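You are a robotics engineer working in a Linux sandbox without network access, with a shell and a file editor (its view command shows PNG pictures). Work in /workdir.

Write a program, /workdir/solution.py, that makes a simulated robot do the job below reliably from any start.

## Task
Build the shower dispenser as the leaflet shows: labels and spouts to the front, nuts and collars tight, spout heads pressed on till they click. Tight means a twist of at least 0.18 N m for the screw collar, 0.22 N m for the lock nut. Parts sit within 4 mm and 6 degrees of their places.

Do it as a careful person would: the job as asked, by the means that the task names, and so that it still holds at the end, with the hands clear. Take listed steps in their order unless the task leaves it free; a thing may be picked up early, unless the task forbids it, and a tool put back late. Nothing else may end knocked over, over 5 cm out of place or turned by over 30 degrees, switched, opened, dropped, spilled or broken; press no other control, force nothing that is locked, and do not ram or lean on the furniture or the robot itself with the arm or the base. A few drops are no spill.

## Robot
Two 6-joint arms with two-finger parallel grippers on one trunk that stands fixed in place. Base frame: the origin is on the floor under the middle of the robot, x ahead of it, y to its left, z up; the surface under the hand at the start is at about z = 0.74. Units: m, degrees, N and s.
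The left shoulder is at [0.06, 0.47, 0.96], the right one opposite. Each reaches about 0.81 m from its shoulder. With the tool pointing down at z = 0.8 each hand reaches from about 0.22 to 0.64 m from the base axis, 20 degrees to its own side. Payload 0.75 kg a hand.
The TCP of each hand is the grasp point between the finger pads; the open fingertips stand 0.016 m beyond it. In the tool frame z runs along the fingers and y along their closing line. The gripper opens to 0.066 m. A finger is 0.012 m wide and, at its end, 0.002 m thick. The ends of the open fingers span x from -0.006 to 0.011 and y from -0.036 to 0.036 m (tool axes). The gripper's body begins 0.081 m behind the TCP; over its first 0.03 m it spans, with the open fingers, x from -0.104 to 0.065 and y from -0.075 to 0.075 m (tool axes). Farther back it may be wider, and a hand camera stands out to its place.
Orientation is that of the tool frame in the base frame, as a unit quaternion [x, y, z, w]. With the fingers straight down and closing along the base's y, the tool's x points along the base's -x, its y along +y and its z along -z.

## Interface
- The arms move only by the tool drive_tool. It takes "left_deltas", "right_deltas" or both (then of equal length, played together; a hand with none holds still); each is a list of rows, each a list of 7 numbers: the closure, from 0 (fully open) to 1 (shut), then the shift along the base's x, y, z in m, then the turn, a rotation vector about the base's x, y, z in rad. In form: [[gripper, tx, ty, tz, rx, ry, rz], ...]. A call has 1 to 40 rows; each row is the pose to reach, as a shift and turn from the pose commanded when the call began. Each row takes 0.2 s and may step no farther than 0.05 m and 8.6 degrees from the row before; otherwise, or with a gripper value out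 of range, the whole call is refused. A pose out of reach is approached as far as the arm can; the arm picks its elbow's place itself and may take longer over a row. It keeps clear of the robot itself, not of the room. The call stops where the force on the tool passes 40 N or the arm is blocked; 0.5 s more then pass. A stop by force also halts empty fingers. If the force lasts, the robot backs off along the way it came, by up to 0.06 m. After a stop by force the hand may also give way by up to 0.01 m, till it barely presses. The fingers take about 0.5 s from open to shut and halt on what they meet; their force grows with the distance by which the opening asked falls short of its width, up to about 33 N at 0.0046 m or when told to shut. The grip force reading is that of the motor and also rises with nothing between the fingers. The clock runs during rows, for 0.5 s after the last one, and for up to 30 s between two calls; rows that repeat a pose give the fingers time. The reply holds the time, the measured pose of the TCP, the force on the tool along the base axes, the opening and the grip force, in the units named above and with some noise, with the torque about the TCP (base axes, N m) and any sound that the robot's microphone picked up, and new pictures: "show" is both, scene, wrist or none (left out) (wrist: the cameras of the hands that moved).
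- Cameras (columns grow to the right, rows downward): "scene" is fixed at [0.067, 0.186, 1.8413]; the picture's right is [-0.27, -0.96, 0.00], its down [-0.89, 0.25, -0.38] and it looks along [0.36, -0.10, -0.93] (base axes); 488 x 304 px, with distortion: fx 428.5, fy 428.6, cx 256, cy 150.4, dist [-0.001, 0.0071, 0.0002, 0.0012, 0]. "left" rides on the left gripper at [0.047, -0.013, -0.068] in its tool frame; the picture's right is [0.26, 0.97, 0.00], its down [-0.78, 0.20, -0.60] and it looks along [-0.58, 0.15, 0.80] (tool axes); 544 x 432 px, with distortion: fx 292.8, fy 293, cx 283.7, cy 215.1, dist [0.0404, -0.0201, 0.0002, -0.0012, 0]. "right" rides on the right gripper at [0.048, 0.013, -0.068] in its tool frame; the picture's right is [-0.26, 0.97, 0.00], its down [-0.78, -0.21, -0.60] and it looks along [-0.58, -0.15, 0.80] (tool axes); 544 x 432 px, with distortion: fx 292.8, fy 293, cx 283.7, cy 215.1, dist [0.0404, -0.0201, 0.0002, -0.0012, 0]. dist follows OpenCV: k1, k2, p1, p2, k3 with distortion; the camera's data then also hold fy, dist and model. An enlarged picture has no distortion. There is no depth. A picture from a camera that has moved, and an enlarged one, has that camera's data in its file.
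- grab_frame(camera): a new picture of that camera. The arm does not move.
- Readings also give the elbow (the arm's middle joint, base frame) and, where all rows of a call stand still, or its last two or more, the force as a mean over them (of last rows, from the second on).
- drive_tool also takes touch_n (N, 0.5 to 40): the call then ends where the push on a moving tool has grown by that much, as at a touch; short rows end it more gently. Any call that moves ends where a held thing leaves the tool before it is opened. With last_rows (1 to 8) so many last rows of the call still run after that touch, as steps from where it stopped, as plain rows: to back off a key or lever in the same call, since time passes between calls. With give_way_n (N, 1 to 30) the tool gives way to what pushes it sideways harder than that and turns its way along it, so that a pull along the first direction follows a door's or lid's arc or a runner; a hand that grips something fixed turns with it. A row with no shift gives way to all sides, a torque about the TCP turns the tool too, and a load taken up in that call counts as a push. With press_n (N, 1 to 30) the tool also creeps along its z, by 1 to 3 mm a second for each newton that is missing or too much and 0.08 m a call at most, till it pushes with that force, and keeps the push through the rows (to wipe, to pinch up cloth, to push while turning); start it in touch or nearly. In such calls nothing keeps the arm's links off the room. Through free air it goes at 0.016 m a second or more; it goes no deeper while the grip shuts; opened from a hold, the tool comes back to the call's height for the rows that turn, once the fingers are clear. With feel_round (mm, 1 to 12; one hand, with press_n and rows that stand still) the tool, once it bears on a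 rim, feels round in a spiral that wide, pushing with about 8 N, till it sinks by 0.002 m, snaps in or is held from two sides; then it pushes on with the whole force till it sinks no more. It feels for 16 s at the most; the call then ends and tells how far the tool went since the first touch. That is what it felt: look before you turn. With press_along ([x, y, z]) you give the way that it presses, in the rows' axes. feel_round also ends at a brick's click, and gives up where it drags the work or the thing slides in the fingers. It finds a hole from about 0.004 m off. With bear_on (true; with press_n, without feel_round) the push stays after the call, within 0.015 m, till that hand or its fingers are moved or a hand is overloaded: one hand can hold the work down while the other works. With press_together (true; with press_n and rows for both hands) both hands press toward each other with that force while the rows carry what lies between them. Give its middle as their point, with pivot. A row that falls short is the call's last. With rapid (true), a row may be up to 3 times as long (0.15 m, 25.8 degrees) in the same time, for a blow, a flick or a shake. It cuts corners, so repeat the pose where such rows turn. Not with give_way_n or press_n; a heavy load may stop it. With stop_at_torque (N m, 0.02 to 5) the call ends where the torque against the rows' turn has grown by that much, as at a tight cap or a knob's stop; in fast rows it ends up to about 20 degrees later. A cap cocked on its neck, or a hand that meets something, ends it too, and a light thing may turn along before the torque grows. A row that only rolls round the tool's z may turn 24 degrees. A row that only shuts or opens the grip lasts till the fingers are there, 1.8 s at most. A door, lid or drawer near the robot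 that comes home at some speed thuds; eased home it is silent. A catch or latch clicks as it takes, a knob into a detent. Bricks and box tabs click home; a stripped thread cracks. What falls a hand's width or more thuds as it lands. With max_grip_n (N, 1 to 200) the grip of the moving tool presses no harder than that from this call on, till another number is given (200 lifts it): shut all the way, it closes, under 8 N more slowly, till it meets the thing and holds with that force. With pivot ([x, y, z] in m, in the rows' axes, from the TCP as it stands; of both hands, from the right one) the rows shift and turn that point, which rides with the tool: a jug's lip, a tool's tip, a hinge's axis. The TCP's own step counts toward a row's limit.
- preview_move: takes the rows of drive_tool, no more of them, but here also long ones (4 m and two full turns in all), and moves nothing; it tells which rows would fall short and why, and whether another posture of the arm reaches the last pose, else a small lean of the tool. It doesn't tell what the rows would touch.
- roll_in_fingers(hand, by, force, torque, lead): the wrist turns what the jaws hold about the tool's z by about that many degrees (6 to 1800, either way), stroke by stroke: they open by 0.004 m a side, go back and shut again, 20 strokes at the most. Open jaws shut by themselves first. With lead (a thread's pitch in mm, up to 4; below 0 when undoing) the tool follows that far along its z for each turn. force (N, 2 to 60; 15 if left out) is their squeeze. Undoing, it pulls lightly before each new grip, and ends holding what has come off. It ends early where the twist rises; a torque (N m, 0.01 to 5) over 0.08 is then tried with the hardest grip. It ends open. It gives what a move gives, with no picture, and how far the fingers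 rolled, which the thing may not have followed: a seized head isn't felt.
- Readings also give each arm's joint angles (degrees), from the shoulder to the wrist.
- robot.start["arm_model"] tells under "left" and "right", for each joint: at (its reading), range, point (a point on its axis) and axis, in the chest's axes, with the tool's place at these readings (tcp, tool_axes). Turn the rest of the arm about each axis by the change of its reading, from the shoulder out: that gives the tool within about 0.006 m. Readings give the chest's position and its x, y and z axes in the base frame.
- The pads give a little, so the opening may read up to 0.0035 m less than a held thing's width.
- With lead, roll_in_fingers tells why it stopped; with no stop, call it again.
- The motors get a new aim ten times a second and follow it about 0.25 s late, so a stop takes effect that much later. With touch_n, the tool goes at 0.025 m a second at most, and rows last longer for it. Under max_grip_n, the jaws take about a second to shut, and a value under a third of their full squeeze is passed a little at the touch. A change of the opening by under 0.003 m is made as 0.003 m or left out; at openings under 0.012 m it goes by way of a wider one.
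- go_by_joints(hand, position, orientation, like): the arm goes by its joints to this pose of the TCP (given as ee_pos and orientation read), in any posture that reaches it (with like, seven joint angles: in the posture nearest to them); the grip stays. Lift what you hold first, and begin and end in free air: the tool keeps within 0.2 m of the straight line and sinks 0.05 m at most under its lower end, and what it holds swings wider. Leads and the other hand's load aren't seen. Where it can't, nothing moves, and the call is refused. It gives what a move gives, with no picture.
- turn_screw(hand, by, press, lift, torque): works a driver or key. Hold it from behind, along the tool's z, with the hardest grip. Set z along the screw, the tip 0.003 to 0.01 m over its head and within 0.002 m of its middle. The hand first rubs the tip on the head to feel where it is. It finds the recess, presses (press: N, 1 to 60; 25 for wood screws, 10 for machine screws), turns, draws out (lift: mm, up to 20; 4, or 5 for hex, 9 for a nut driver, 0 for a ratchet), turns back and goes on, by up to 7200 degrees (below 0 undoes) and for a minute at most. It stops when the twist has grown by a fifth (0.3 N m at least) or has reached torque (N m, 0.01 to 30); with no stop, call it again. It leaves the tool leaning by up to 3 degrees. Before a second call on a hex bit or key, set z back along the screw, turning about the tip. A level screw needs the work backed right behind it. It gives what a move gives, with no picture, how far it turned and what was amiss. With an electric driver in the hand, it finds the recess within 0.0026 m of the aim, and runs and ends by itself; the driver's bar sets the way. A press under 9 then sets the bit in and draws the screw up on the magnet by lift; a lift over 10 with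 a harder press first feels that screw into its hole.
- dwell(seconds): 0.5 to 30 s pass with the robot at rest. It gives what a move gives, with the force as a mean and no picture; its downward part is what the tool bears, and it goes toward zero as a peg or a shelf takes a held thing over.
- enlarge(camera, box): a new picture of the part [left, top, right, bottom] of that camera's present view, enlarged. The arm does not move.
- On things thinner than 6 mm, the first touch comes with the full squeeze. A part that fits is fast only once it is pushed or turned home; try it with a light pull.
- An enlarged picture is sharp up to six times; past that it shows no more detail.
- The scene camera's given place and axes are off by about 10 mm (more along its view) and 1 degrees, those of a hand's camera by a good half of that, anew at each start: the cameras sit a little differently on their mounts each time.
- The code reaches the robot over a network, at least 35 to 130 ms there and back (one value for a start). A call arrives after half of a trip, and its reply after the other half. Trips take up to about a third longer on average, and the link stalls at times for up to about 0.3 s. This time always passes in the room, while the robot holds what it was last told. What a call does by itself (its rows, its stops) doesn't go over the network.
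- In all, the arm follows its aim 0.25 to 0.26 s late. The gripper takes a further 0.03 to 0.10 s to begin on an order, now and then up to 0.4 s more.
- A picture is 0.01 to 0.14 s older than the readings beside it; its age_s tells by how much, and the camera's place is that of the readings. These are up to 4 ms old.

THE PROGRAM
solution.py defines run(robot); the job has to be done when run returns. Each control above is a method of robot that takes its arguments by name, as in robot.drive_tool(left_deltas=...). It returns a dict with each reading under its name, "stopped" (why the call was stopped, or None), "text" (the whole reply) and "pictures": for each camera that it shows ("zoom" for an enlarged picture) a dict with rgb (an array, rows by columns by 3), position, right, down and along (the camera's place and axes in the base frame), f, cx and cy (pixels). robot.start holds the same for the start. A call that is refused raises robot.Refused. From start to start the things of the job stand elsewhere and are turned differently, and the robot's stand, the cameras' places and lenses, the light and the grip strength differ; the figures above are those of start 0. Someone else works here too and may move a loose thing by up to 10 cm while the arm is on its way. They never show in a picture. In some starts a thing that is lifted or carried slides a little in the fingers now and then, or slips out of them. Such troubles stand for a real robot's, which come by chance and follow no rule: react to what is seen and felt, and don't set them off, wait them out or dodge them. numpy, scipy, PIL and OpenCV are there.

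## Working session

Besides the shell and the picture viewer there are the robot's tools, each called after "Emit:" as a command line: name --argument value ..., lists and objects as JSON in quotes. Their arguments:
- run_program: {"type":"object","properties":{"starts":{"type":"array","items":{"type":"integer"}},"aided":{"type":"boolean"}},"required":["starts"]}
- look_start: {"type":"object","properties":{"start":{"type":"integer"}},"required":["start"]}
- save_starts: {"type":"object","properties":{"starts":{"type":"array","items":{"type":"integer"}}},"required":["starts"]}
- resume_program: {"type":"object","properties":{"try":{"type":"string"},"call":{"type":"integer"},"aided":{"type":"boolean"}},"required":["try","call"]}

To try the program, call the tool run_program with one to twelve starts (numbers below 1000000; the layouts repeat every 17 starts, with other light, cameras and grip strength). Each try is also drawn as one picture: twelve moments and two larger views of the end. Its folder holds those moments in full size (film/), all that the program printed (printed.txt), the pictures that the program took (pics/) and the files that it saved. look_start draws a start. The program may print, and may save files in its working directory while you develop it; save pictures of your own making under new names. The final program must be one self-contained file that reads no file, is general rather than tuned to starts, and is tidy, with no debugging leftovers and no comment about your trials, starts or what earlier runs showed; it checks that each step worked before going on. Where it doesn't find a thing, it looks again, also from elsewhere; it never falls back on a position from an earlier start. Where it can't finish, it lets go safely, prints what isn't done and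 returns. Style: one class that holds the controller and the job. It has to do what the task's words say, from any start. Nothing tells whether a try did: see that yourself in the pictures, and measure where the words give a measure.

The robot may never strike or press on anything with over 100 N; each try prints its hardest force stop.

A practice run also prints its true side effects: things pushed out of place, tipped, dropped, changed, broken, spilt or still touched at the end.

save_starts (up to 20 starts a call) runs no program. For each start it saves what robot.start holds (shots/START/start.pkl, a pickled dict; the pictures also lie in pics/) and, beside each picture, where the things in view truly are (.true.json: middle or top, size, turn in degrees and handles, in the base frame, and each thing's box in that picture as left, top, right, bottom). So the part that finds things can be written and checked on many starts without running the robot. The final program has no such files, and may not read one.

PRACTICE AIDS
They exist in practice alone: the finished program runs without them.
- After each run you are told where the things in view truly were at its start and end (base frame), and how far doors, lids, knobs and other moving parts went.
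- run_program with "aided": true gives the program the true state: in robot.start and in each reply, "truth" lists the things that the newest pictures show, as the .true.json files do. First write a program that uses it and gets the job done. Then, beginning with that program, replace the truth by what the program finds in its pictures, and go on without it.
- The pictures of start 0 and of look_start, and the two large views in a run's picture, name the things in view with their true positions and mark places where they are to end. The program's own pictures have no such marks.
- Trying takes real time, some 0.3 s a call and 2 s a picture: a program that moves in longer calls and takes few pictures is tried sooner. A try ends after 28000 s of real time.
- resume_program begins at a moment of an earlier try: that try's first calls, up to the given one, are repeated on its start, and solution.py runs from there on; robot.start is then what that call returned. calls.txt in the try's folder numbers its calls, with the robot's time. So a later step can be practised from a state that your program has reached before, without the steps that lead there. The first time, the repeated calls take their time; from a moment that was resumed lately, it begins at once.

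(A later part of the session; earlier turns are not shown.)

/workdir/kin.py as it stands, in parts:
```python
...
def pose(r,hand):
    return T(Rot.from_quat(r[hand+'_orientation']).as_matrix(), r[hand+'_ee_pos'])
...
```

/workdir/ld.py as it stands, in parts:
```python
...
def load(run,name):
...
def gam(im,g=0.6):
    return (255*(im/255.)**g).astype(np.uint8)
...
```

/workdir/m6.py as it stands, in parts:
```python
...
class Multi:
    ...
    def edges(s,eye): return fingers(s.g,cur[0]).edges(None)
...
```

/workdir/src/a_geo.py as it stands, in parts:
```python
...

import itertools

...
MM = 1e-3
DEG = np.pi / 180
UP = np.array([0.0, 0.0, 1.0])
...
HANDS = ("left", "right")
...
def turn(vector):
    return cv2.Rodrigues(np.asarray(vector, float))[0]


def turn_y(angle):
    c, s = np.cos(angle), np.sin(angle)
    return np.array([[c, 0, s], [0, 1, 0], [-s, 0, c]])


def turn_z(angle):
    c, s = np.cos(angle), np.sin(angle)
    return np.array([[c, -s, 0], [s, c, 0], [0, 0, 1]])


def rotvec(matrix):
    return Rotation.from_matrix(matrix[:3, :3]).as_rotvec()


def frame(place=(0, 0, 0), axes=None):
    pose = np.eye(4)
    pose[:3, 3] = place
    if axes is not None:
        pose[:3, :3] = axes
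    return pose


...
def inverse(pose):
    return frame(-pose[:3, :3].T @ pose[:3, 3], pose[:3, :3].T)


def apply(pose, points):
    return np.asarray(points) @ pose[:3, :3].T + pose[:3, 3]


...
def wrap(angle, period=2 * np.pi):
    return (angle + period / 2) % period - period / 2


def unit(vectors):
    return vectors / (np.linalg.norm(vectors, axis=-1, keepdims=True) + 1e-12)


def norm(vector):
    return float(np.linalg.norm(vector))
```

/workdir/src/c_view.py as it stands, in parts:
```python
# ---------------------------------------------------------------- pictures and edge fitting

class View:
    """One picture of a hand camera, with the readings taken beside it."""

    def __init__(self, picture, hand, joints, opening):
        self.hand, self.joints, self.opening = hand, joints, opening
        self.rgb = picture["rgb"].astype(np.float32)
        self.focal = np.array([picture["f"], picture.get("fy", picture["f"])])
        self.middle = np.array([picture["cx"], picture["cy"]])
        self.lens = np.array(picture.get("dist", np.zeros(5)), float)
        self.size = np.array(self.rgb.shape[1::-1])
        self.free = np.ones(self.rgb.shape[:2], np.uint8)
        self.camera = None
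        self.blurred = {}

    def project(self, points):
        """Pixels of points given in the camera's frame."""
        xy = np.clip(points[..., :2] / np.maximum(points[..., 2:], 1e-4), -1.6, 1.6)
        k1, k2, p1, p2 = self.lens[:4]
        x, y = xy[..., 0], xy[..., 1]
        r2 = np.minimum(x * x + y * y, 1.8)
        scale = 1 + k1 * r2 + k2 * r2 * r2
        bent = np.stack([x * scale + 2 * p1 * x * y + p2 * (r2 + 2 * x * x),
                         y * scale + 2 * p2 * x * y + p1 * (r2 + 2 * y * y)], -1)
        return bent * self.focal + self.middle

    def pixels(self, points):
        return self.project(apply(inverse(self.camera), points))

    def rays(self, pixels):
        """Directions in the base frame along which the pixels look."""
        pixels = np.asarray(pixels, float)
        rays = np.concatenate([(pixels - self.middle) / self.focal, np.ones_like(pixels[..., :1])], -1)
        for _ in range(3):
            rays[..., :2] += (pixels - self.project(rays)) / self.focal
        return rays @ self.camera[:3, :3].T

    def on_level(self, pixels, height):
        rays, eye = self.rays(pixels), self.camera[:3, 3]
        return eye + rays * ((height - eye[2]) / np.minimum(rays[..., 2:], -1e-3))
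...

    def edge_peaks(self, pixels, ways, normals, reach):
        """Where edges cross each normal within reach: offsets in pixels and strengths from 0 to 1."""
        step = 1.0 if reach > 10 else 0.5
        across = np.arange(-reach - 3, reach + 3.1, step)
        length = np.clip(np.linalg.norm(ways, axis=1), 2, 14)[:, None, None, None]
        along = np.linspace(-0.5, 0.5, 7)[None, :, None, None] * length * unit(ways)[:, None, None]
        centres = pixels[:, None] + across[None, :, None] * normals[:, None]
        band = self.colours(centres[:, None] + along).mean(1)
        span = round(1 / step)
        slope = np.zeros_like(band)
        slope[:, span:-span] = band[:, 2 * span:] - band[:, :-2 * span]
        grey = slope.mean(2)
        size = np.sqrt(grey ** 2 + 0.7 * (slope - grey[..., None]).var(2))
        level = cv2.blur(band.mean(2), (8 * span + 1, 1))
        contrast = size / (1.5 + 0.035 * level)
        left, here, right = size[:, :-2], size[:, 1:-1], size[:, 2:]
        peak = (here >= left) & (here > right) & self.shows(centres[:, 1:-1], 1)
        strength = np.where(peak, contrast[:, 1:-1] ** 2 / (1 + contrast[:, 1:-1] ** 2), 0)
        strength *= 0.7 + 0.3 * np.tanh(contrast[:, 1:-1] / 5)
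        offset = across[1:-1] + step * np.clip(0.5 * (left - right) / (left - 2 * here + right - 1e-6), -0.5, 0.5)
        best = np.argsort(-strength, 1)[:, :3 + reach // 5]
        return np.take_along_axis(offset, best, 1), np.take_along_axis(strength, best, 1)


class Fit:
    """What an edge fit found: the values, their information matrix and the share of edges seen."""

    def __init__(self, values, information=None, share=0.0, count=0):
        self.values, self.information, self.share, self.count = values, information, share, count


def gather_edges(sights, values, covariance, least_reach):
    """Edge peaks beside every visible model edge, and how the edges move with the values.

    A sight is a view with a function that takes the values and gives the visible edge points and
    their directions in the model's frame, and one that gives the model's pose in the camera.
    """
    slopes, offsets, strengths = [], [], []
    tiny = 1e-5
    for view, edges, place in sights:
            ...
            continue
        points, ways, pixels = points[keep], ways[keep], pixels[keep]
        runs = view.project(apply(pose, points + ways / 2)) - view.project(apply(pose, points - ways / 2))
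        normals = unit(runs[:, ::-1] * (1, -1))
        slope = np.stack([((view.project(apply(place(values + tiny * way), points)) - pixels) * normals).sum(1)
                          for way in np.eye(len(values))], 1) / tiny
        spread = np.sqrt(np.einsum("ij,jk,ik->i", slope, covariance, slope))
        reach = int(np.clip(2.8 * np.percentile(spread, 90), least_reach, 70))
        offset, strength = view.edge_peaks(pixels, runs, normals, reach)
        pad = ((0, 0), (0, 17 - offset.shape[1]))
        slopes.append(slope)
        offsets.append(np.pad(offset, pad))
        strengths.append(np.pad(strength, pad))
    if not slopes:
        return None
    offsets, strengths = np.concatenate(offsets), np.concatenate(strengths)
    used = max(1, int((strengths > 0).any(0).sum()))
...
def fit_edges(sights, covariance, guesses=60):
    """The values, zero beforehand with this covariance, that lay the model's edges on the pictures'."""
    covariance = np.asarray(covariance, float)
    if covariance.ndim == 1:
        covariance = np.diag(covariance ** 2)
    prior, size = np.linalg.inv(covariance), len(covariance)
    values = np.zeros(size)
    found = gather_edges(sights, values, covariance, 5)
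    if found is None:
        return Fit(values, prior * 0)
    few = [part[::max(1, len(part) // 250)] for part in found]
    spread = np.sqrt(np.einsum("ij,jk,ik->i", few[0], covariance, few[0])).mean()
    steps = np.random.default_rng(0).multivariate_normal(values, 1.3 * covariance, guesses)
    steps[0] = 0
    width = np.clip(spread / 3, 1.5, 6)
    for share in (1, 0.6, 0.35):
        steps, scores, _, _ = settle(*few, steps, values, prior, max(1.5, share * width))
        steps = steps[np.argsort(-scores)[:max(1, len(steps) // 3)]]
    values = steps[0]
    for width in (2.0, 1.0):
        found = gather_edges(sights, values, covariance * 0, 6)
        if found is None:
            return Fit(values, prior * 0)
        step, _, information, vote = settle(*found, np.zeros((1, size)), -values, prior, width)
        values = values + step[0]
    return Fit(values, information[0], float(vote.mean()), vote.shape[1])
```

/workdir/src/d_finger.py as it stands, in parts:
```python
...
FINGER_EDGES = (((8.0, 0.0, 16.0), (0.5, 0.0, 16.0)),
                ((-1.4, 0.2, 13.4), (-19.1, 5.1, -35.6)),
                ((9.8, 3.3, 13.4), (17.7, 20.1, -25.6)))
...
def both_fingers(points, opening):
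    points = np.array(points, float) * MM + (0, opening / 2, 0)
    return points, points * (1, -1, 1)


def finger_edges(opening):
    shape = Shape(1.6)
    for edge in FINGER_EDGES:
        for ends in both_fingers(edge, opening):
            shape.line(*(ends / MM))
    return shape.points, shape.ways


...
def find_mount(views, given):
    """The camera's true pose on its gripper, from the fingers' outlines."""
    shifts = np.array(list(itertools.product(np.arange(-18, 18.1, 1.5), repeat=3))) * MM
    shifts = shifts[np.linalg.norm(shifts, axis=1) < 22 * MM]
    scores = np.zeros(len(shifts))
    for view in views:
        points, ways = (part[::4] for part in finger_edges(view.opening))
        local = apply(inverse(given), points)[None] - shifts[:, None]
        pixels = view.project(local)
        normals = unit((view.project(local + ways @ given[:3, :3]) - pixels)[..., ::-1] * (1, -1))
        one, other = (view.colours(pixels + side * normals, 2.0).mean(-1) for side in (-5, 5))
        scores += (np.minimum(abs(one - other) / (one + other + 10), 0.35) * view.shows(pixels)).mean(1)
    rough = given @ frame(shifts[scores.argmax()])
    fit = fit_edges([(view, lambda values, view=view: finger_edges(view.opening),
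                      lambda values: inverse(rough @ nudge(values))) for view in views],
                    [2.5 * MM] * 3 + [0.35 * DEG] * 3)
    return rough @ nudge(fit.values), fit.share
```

```bash
cd /workdir; sed -i 's/^import itertools$/import itertools\nfrom types import SimpleNamespace/' src/a_geo.py
cat > src/b_shape.py <<'E'
# ---------------------------------------------------------------- shapes
# A shape is a list of pieces in millimetres: edges that a body shows and solids that hide edges.

def line(start, end):
    return [("line", start, end)]


def rect(x0, x1, y0, y1, z, corner=0.0):
    return ([("line", (x, y0 + corner, z), (x, y1 - corner, z)) for x in (x0, x1)]
            + [("line", (x0 + corner, y, z), (x1 - corner, y, z)) for y in (y0, y1)])


def ring(radius, z, x=0.0, y=0.0):
    return [("ring", x, y, radius, z)]


def flank(radius, z0, z1, x=0.0, y=0.0):
    """The two outlines of an upright cylinder; where they lie depends on the eye."""
    return [("flank", x, y, radius, z0, z1)]


def box(x0, x1, y0, y1, z0, z1):
    return [("box", min(x0, x1), min(y0, y1), z0, max(x0, x1), max(y0, y1), z1)]


def rod(radius, z0, z1, x=0.0, y=0.0):
    return [("rod", x, y, radius, z0, z1)]


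def drum(radius, z0, z1, x=0.0, y=0.0):
    return ring(radius, z0, x, y) + ring(radius, z1, x, y) + flank(radius, z0, z1, x, y) + rod(radius, z0, z1, x, y)


def steps_along(length, spacing):
    count = max(2, round(length / spacing))
    return (np.arange(count) + 0.5) / count


def sample_shape(pieces, spacing):
    """Points along the shape's edges with their directions, and its solids, in metres."""
    points, ways, flanks = [np.zeros((0, 3))], [np.zeros((0, 3))], [np.zeros((0, 5))]
    for kind, *sizes in pieces:
        if kind == "line":
            run = np.subtract(sizes[1], sizes[0])
            steps = steps_along(norm(run), spacing)[:, None]
            points.append(sizes[0] + steps * run)
            ways.append(np.ones_like(steps) * unit(run))
        elif kind == "ring":
            x, y, radius, z = sizes
            angle = 2 * np.pi * steps_along(max(2 * np.pi * radius, 8 * spacing), spacing)
            c, s = np.cos(angle), np.sin(angle)
            points.append(np.c_[x + radius * c, y + radius * s, z + 0 * c])
            ways.append(np.c_[-s, c, 0 * c])
        elif kind == "flank":
            x, y, radius, z0, z1 = sizes
            flanks.append([(x, y, z0 + step * (z1 - z0), radius, side / MM)
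                           for step in steps_along(z1 - z0, spacing) for side in (-1, 1)])
    boxes, rods = ([piece[1:] for piece in pieces if piece[0] == kind] for kind in ("box", "rod"))
    return SimpleNamespace(points=np.concatenate(points) * MM, ways=np.concatenate(ways) * spacing * MM,
                           flanks=np.concatenate(flanks) * MM, spacing=spacing * MM,
                           boxes=np.reshape(boxes, (-1, 2, 3)) * MM, rods=np.reshape(rods, (-1, 5)) * MM)


def shape_edges(shape, eye):
    """All edge points and directions for an eye at this place in the shape's frame."""
    middles, radii, sides = shape.flanks[:, :3], shape.flanks[:, 3], shape.flanks[:, 4]
    out = eye[:2] - middles[:, :2]
    angle = np.arctan2(out[:, 1], out[:, 0]) + sides * np.arccos(radii / np.maximum(np.hypot(*out.T), radii))
    outline = middles + np.c_[radii * np.cos(angle), radii * np.sin(angle), 0 * angle]
    return np.r_[shape.points, outline], np.r_[shape.ways, np.ones_like(outline) * UP * shape.spacing]


def hidden_by(shape, points, eye, grow=-0.3 * MM):
    """Which points the shape's solids hide from the eye."""
    rays = eye - points
    rays[np.abs(rays) < 1e-9] = 1e-9
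    hidden = np.zeros(len(points), bool)
    for low, high in shape.boxes:
        a, b = (low - grow - points) / rays, (high + grow - points) / rays
        enter, leave = np.minimum(a, b).max(1), np.maximum(a, b).min(1)
        hidden |= (enter < leave) & (leave > 0) & (enter < 1)
    square = (rays[:, :2] ** 2).sum(1)
    for x, y, radius, z0, z1 in shape.rods:
        off = points[:, :2] - (x, y)
        nearest = -(off * rays[:, :2]).sum(1) / square
        half = nearest ** 2 - ((off ** 2).sum(1) - (radius + grow) ** 2) / square
        root = np.sqrt(np.maximum(half, 0))
        a, b = (z0 - grow - points[:, 2]) / rays[:, 2], (z1 + grow - points[:, 2]) / rays[:, 2]
        enter = np.maximum(nearest - root, np.minimum(a, b))
        leave = np.minimum(nearest + root, np.maximum(a, b))
        hidden |= (half > 0) & (enter < leave) & (leave > 0) & (enter < 1)
    return hidden


def visible_edges(shape, pose, eye, others=()):
    """The edges of a shape at this pose that neither it nor the other (shape, pose) pairs hide."""
    own_eye = apply(inverse(pose), eye)
    points, ways = shape_edges(shape, own_eye)
    keep = ~hidden_by(shape, points, own_eye)
    for other, other_pose in others:
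        back = inverse(other_pose)
        keep &= ~hidden_by(other, apply(back @ pose, points), apply(back, eye), grow=1.0 * MM)
    return points[keep], ways[keep]
E
python - <<'E'
s=open('/workdir/src/c_view.py').read()
tail=s[s.index('def gather_edges'):]
tail=tail.replace('view.project(','project(view, ').replace('view.shows(','shows(view, ').replace('view.edge_peaks(','edge_peaks(view, ')
tail=tail.replace('return Fit(values, prior * 0)','return SimpleNamespace(values=values, information=prior * 0, share=0.0, count=0)')
tail=tail.replace('return Fit(values, information[0], float(vote.mean()), vote.shape[1])','return SimpleNamespace(values=values, information=information[0], share=float(vote.mean()), count=vote.shape[1])')
head='''# ---------------------------------------------------------------- pictures and edge fitting

def make_view(picture, hand, joints, opening):
    """One picture of a hand camera, with the readings taken beside it."""
    rgb = picture["rgb"]
    return SimpleNamespace(
        hand=hand, joints=joints, opening=opening, rgb=rgb, size=np.array(rgb.shape[1::-1]),
        focal=np.array([picture["f"], picture.get("fy", picture["f"])]),
        middle=np.array([picture["cx"], picture["cy"]]), lens=np.array(picture.get("dist", np.zeros(5)), float),
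        free=np.ones(rgb.shape[:2], np.uint8), camera=None, blurred={})


def project(view, points):
    """Pixels of points given in the camera's frame."""
    xy = np.clip(points[..., :2] / np.maximum(points[..., 2:], 1e-4), -1.6, 1.6)
    k1, k2, p1, p2 = view.lens[:4]
    x, y = xy[..., 0], xy[..., 1]
    r2 = np.minimum(x * x + y * y, 1.8)
    scale = 1 + k1 * r2 + k2 * r2 * r2
    bent = np.stack([x * scale + 2 * p1 * x * y + p2 * (r2 + 2 * x * x),
                     y * scale + 2 * p2 * x * y + p1 * (r2 + 2 * y * y)], -1)
    return bent * view.focal + view.middle


def pixels_of(view, points):
    return project(view, apply(inverse(view.camera), points))


def on_level(view, pixels, height):
    """Where the pixels' rays meet a level plane."""
    pixels, eye = np.asarray(pixels, float), view.camera[:3, 3]
    rays = np.concatenate([(pixels - view.middle) / view.focal, np.ones_like(pixels[..., :1])], -1)
    for _ in range(3):
        rays[..., :2] += (pixels - project(view, rays)) / view.focal
    rays = rays @ view.camera[:3, :3].T
    return eye + rays * ((height - eye[2]) / np.minimum(rays[..., 2:], -1e-3))


def shows(view, pixels, margin=3):
    inside = ((pixels >= margin) & (pixels < view.size - 1 - margin)).all(-1)
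    at = np.clip(pixels, 0, view.size - 1).astype(int)
    return inside & (view.free[at[..., 1], at[..., 0]] > 0)


def colours(view, pixels, blur=0.7):
    if blur not in view.blurred:
        view.blurred[blur] = cv2.GaussianBlur(view.rgb.astype(np.float32), (0, 0), blur)
    rows = pixels.reshape(-1, pixels.shape[-2], 2).astype(np.float32)
    found = cv2.remap(view.blurred[blur], rows, None, cv2.INTER_LINEAR, borderMode=cv2.BORDER_REPLICATE)
    return found.reshape(*pixels.shape[:-1], 3)


'''
ep=s[s.index('    def edge_peaks'):s.index('class Fit')]
ep='\n'.join(l[4:] if l.startswith('    ') else l for l in ep.split('\n')).replace('(self, ','(view, ').replace('self.colours(','colours(view, ').replace('self.shows(','shows(view, ')
open('/workdir/src/c_view.py','w').write(head+ep+tail)
s=open('/workdir/src/d_finger.py').read()
s=s.replace('view.project(','project(view, ').replace('view.shows(','shows(view, ').replace('view.colours(','colours(view, ')
s=s.replace('''    shape = Shape(1.6)
    for edge in FINGER_EDGES:
        for ends in both_fingers(edge, opening):
            shape.line(*(ends / MM))
''','''    shape = sample_shape([("line", *(ends / MM)) for edge in FINGER_EDGES for ends in both_fingers(edge, opening)], 1.6)
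''')
open('/workdir/src/d_finger.py','w').write(s)
E
cat > src/e_arm.py <<'E'
# ---------------------------------------------------------------- the arms

UPPER_ARM, FOREARM, ELBOW_OFFSET, TOOL_LENGTH = 0.3, 0.3, 0.06, 0.1997
SIDE = {"left": 1, "right": -1}
JOINT_LOW = np.array([-170, -100, 16, -170, -100, -170]) * DEG
JOINT_HIGH = np.array([170, 66, 172, 170, 121, 170]) * DEG
JOINT_PLAY = np.array([0.3, 0.75, 0.42, 0.2, 0.2, 0.22]) * DEG


def shoulder_of(hand):
    return np.array([0.06, SIDE[hand] * 0.47, 0.96])


def chain(hand, joints):
    """The elbow, the wrist, the tool's pose and the six joint axes."""
    s = -SIDE[hand]
    upper = turn_z(s * joints[0]) @ turn_y(joints[1])
    fore = upper @ turn_y(joints[2])
    rolled = fore @ turn_z(s * joints[3])
    tool = rolled @ turn_y(joints[4]) @ turn_z(s * joints[5])
    elbow = shoulder_of(hand) + upper @ (ELBOW_OFFSET, 0, UPPER_ARM)
    wrist = elbow + FOREARM * fore[:, 2]
    axes = np.array([s * UP, upper[:, 1], upper[:, 1], s * fore[:, 2], rolled[:, 1], s * tool[:, 2]])
    return elbow, wrist, frame(wrist + TOOL_LENGTH * tool[:, 2], tool), axes


def forward(hand, joints):
    return chain(hand, joints)[2]


def backward(hand, pose, like=None):
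    """The joint angles for a pose, elbow up; None where the wrist cannot get there."""
    s = -SIDE[hand]
    wrist = pose[:3, 3] - TOOL_LENGTH * pose[:3, 2] - shoulder_of(hand)
    upper, lean = np.hypot(UPPER_ARM, ELBOW_OFFSET), np.arctan2(ELBOW_OFFSET, UPPER_ARM)
    cosine = (wrist @ wrist - upper ** 2 - FOREARM ** 2) / (2 * upper * FOREARM)
    if abs(cosine) > 1:
        return None
    bend, azimuth = np.arccos(cosine), np.arctan2(wrist[1], wrist[0])
    lift = (np.arctan2(np.hypot(*wrist[:2]), wrist[2])
            - np.arctan2(FOREARM * np.sin(bend), upper + FOREARM * np.cos(bend)))
    rest = (turn_z(azimuth) @ turn_y(lift + bend)).T @ pose[:3, :3]
    joints = np.array([s * azimuth, lift - lean, bend + lean, s * np.arctan2(rest[1, 2], rest[0, 2]),
                       np.arccos(np.clip(rest[2, 2], -1, 1)), s * np.arctan2(rest[2, 1], -rest[2, 0])])
    if like is not None:
        joints[5] = like[5] + wrap(joints[5] - like[5])
    return joints


def jacobian(hand, joints, point=None):
    """How a point on the tool shifts and turns with each joint, in the base's axes."""
    elbow, wrist, tool, axes = chain(hand, joints)
    pivots = np.array([shoulder_of(hand)] * 2 + [elbow] + [wrist] * 3)
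    return np.r_[np.cross(axes, (tool[:3, 3] if point is None else point) - pivots).T, axes.T]


def weight_torques(hand, joints):
    """Roughly what the arm's own weight asks of each joint, in N m."""
    elbow, wrist, tool, axes = chain(hand, joints)
    pivots = np.array([shoulder_of(hand)] * 2 + [elbow] + [wrist] * 3)
    levers = 0.9 * (apply(tool, (-0.012, 0, -0.115)) - pivots)
    levers[:3] += 0.8 * ((elbow + wrist) / 2 - pivots[:3])
    levers[:2] += 0.8 * (elbow - pivots[:2]) / 2
    return 9.81 * (levers[:, 0] * axes[:, 1] - levers[:, 1] * axes[:, 0])


def read_joints(reply, hand):
    """The six joint angles, refined by the tool's and the elbow's places, which are read more finely."""
    angles = np.array(reply[hand + "_joint angles"]) * DEG
    joints = np.r_[angles[:2], angles[3:]]
    elbow, _, tool, axes = chain(hand, joints)
    elbow_slopes = np.cross(axes, elbow - shoulder_of(hand)).T * (1, 1, 0, 0, 0, 0)
    slopes = np.r_[jacobian(hand, joints)[:3] / (0.1 * MM), elbow_slopes / (0.1 * MM), np.eye(6) / (0.04 * DEG)]
    misses = np.r_[reply[hand + "_ee_pos"] - tool[:3, 3], reply[hand + "_elbow"] - elbow, np.zeros(6)] / (0.1 * MM)
    return joints + np.linalg.lstsq(slopes, misses, rcond=None)[0]


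def tool_axes(yaw=0.0, lean=0.0, toward=0.0):
    """The tool pointing down, turned by yaw, then leaned so that its tip swings toward an azimuth."""
    return turn(lean * np.array([np.sin(toward), -np.cos(toward), 0])) @ turn_z(yaw) @ np.diag([-1.0, 1, -1])
E
cat > lib.py <<'E'
import glob as _g,pickle,json,os,sys,time
for _f in sorted(_g.glob('/workdir/src/*.py')): exec(compile(open(_f).read(),_f,'exec'))
sys.path.insert(0,'/workdir')
from ld import gam,sheet
np.set_printoptions(linewidth=200,suppress=True)
def draw(v,pts,scale=1.5,g=0.6,col=(255,0,0),im=None):
    if im is None: im=cv2.resize(gam(v.rgb,g),None,fx=scale,fy=scale,interpolation=cv2.INTER_CUBIC)
    for u in pts:
        if abs(u).max()<5000: cv2.circle(im,tuple(np.round(((u+.5)*scale-.5)*16).astype(int)),14,col,-1,cv2.LINE_AA,4)
    return im
def truth(s):
    T={}
    for f in _g.glob(f'/workdir/shots/{s%17}/pics/*.true.json'):
        for t in json.load(open(f))['things']: T[(t['name'],tuple(t['centre']))]=t
    return list(T.values())
def pack(v):
    d=dict(vars(v)); d['rgb']=cv2.imencode('.png',v.rgb)[1]; d['blurred']={}; d['free']=None; return d
def unpack(d):
    v=SimpleNamespace(**d); v.rgb=cv2.imdecode(d['rgb'],1); v.free=np.ones(v.rgb.shape[:2],np.uint8); v.blurred={}; return v
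def f3(a,k=1): return np.round(np.asarray(a)*k,2)
def six(g): return np.round(np.asarray(g)*np.r_[[1e3]*3,[1/DEG]*3],2)
E
cat > t3.py <<'E'
exec(open('/workdir/lib.py').read())
for st in (0,3):
  L=pickle.load(open(f'runs/005_start{st}/e3.pkl','rb'))
  for h in HANDS:
    E=[];F=[]
    for t,r in L:
        q=read_joints(r,h); el,w,tool,ax=chain(h,q)
        E.append(np.r_[r[h+'_ee_pos']-tool[:3,3],r[h+'_elbow']-el]*1e3); a=np.array(r[h+'_joint angles']); F.append(q/DEG-np.r_[a[:2],a[3:]])
    print(f3(np.mean(E,0)),f3(np.std(E,0)),f3(np.mean(F,0)),f3(np.std(F,0)))
print(weight_torques(h,q))
E
python t3.py
```

```text
[-0.01  0.01 -0.07 -0.16 -0.01  0.05] [0.06 0.06 0.08 0.17 0.23 0.23] [ 0.01 -0.06  0.07 -0.01  0.01 -0.  ] [0.03 0.04 0.04 0.03 0.03 0.  ]
[-0.05 -0.01 -0.02 -0.11  0.03 -0.24] [0.06 0.06 0.08 0.23 0.25 0.3 ] [ 0.01 -0.05  0.05 -0.    0.03  0.  ] [0.03 0.04 0.03 0.03 0.03 0.  ]
[-0.02 -0.01 -0.05 -0.13 -0.01  0.07] [0.06 0.07 0.08 0.2  0.26 0.25] [-0.   -0.06  0.05  0.01  0.01 -0.  ] [0.03 0.03 0.03 0.03 0.03 0.  ]
[-0.03  0.02 -0.03 -0.17 -0.09 -0.15] [0.05 0.09 0.08 0.22 0.24 0.3 ] [ 0.01 -0.05  0.06  0.01  0.03 -0.  ] [0.04 0.04 0.04 0.03 0.03 0.  ]
[0.         2.96936458 3.8509503  0.01823767 0.10355388 0.0014977 ]
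```

```bash
cd /workdir; python - <<'E'
s=open('src/e_arm.py').read()
a=s.index('def read_joints'); b=s.index('def tool_axes')
s=s[:a]+'''def read_joints(reply, hand):
    """The six joint angles, refined by the tool's place, which is read more finely."""
    angles = np.array(reply[hand + "_joint angles"]) * DEG
    joints = np.r_[angles[:2], angles[3:]]
    slopes = np.r_[jacobian(hand, joints)[:3] / (0.1 * MM), np.eye(6) / (0.03 * DEG)]
    misses = np.r_[reply[hand + "_ee_pos"] - forward(hand, joints)[:3, 3], np.zeros(6)] / (0.1 * MM)
    return joints + np.linalg.lstsq(slopes, misses, rcond=None)[0]


'''+s[b:]
s=s.replace('0.3, 0.3, 0.06, 0.1997','0.3, 0.3, 0.05955, 0.1997')
open('src/e_arm.py','w').write(s)
E
python t3.py
cat > exp.py <<'E'
# dev-only minimal controller for experiments
exec(open('/workdir/lib.py').read())
class X:
    def __init__(s,robot):
        sys.stdout=open('log.txt','w',buffering=1)
        s.robot=robot; s.r=robot.start; s.q={h:read_joints(s.r,h) for h in HANDS}; s.lag={h:np.zeros(6) for h in HANDS}; s.g={h:0. for h in HANDS}
        s.views=[]; s.log=[]
        s.given={}
        for h in HANDS:
            p=s.r['pictures'][h]; s.given[h]=inverse(forward(h,s.q[h]))@frame(p['position'],np.c_[p['right'],p['down'],p['along']])
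        s.mount=dict(s.given); s.t0=time.time()
    def take(s,r):
        if 'left_ee_pos' in r: s.r=r; s.q={h:read_joints(r,h) for h in HANDS}
        return r
    def rows(s,h,path):
        q=s.q[h]; lag=s.lag[h]; A=forward(h,q+lag); rows=[]
        for p in path:
            lag=np.where(abs(p-q)>.05*DEG,np.sign(p-q)*JOINT_PLAY,lag); q=np.where(abs(p-q)>.05*DEG,p,q)
            B=forward(h,p+lag); rows.append([float(x) for x in (s.g[h],*(B[:3,3]-A[:3,3]),*rotvec(B[:3,:3]@A[:3,:3].T))])
        s.lag[h]=lag
        return rows
    def path(s,h,q1,n=None):
        q0=s.q[h]
        P=[forward(h,q0+(q1-q0)*k/20) for k in range(21)]; G=np.array([gap(a,b) for a,b in zip(P,P[1:])])
        n=n or int(np.ceil(max(1,20*np.linalg.norm(G[:,:3],axis=1).max()/.034,20*np.linalg.norm(G[:,3:],axis=1).max()/.11)))
        return [q0+(q1-q0)*k/n for k in range(1,n+1)]
    def go(s,goals,hold=1,**kw):
        qs={h:(backward(h,M) if M.ndim==2 else M) for h,M in goals.items()}
        n=max(len(s.path(h,q)) for h,q in qs.items())
        r=s.take(s.robot.drive_tool(**{h+'_deltas':s.rows(h,s.path(h,q,n)+[q]*hold) for h,q in qs.items()},**kw))
        for h,q in qs.items(): print('go',h,n,f3((s.q[h]-q)/DEG),r['stopped'],round(time.time()-s.t0,1))
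        for h in qs:
            if h in (r.get('pictures') or {}): s.keep(h,r['pictures'][h])
        return r
    def keep(s,h,p,tag=''):
        v=make_view(p,h,s.q[h],s.r[h+'_gripper_width']); v.camera=forward(h,s.q[h])@s.mount[h]; v.tag=tag; v.lag=s.lag[h].copy(); v.force=s.r[h+'_ft_force']; s.views.append(v); return v
    def pic(s,h,tag=''):
        r=s.take(s.robot.grab_frame(camera=h)); print('pic',round(time.time()-s.t0,1)); return s.keep(h,r['pictures'][h],tag)
    def zoom(s,h,box,tag='z'):
        r=s.robot.enlarge(camera=h,box=[int(b) for b in box]); print('zoom',round(time.time()-s.t0,1)); return s.keep(h,r['pictures']['zoom'],tag)
    def save(s): pickle.dump(dict(views=[pack(v) for v in s.views],given=s.given,log=s.log),open('x.pkl','wb'))
def loadx(path):
    D=pickle.load(open(_g.glob(path+'/x.pkl')[0],'rb')); D['views']=[unpack(d) for d in D['views']]; return D
E
cat > solution.py <<'E'
exec(open('/workdir/exp.py').read())
def run(robot):
    x=X(robot)
    P=lambda h,a,b,yaw=0:frame((a,SIDE[h]*b,1.08),tool_axes(SIDE[h]*yaw*DEG))
    x.go({h:P(h,.29,.48) for h in HANDS},show='wrist')
    x.go({h:P(h,.50,.50) for h in HANDS},show='wrist')
    for g in (.25,.5):
        x.g={h:g for h in HANDS}; x.go({h:x.q[h] for h in HANDS},hold=2,show='wrist')
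    x.g={h:0 for h in HANDS}
    x.go({h:P(h,.48,.25) for h in HANDS},show='wrist')
    x.go({h:P(h,.29,.26) for h in HANDS},show='wrist')
    for h in HANDS:
        x.go({h:P(h,.29,.04,-12)},show='wrist')
        x.go({h:frame((.45,SIDE[h]*.02,1.05),tool_axes(-SIDE[h]*30*DEG,20*DEG,-SIDE[h]*50*DEG))},show='wrist')
        x.go({h:P(h,.29,.4)})
    x.save()
E
```

```text
[ 0.02 -0.02 -0.01 -0.1  -0.05  0.12] [0.05 0.04 0.04 0.27 0.28 0.25] [ 0.    0.01 -0.    0.   -0.01 -0.  ] [0.02 0.02 0.02 0.01 0.01 0.  ]
[ 0.01  0.01 -0.01  0.03  0.07 -0.22] [0.03 0.04 0.04 0.32 0.25 0.3 ] [ 0.    0.01 -0.    0.   -0.    0.  ] [0.03 0.02 0.02 0.01 0.01 0.  ]
[ 0.03 -0.02 -0.01 -0.03 -0.06  0.14] [0.05 0.06 0.04 0.29 0.29 0.28] [ 0.    0.01 -0.01  0.   -0.01 -0.  ] [0.03 0.02 0.02 0.02 0.02 0.  ]
[ 0.01  0.03 -0.01 -0.05 -0.07 -0.13] [0.04 0.05 0.03 0.28 0.34 0.34] [ 0.01  0.   -0.    0.01 -0.   -0.  ] [0.03 0.02 0.02 0.01 0.02 0.  ]
[0.         2.96573773 3.85182791 0.01813716 0.1041923  0.00153728]
```

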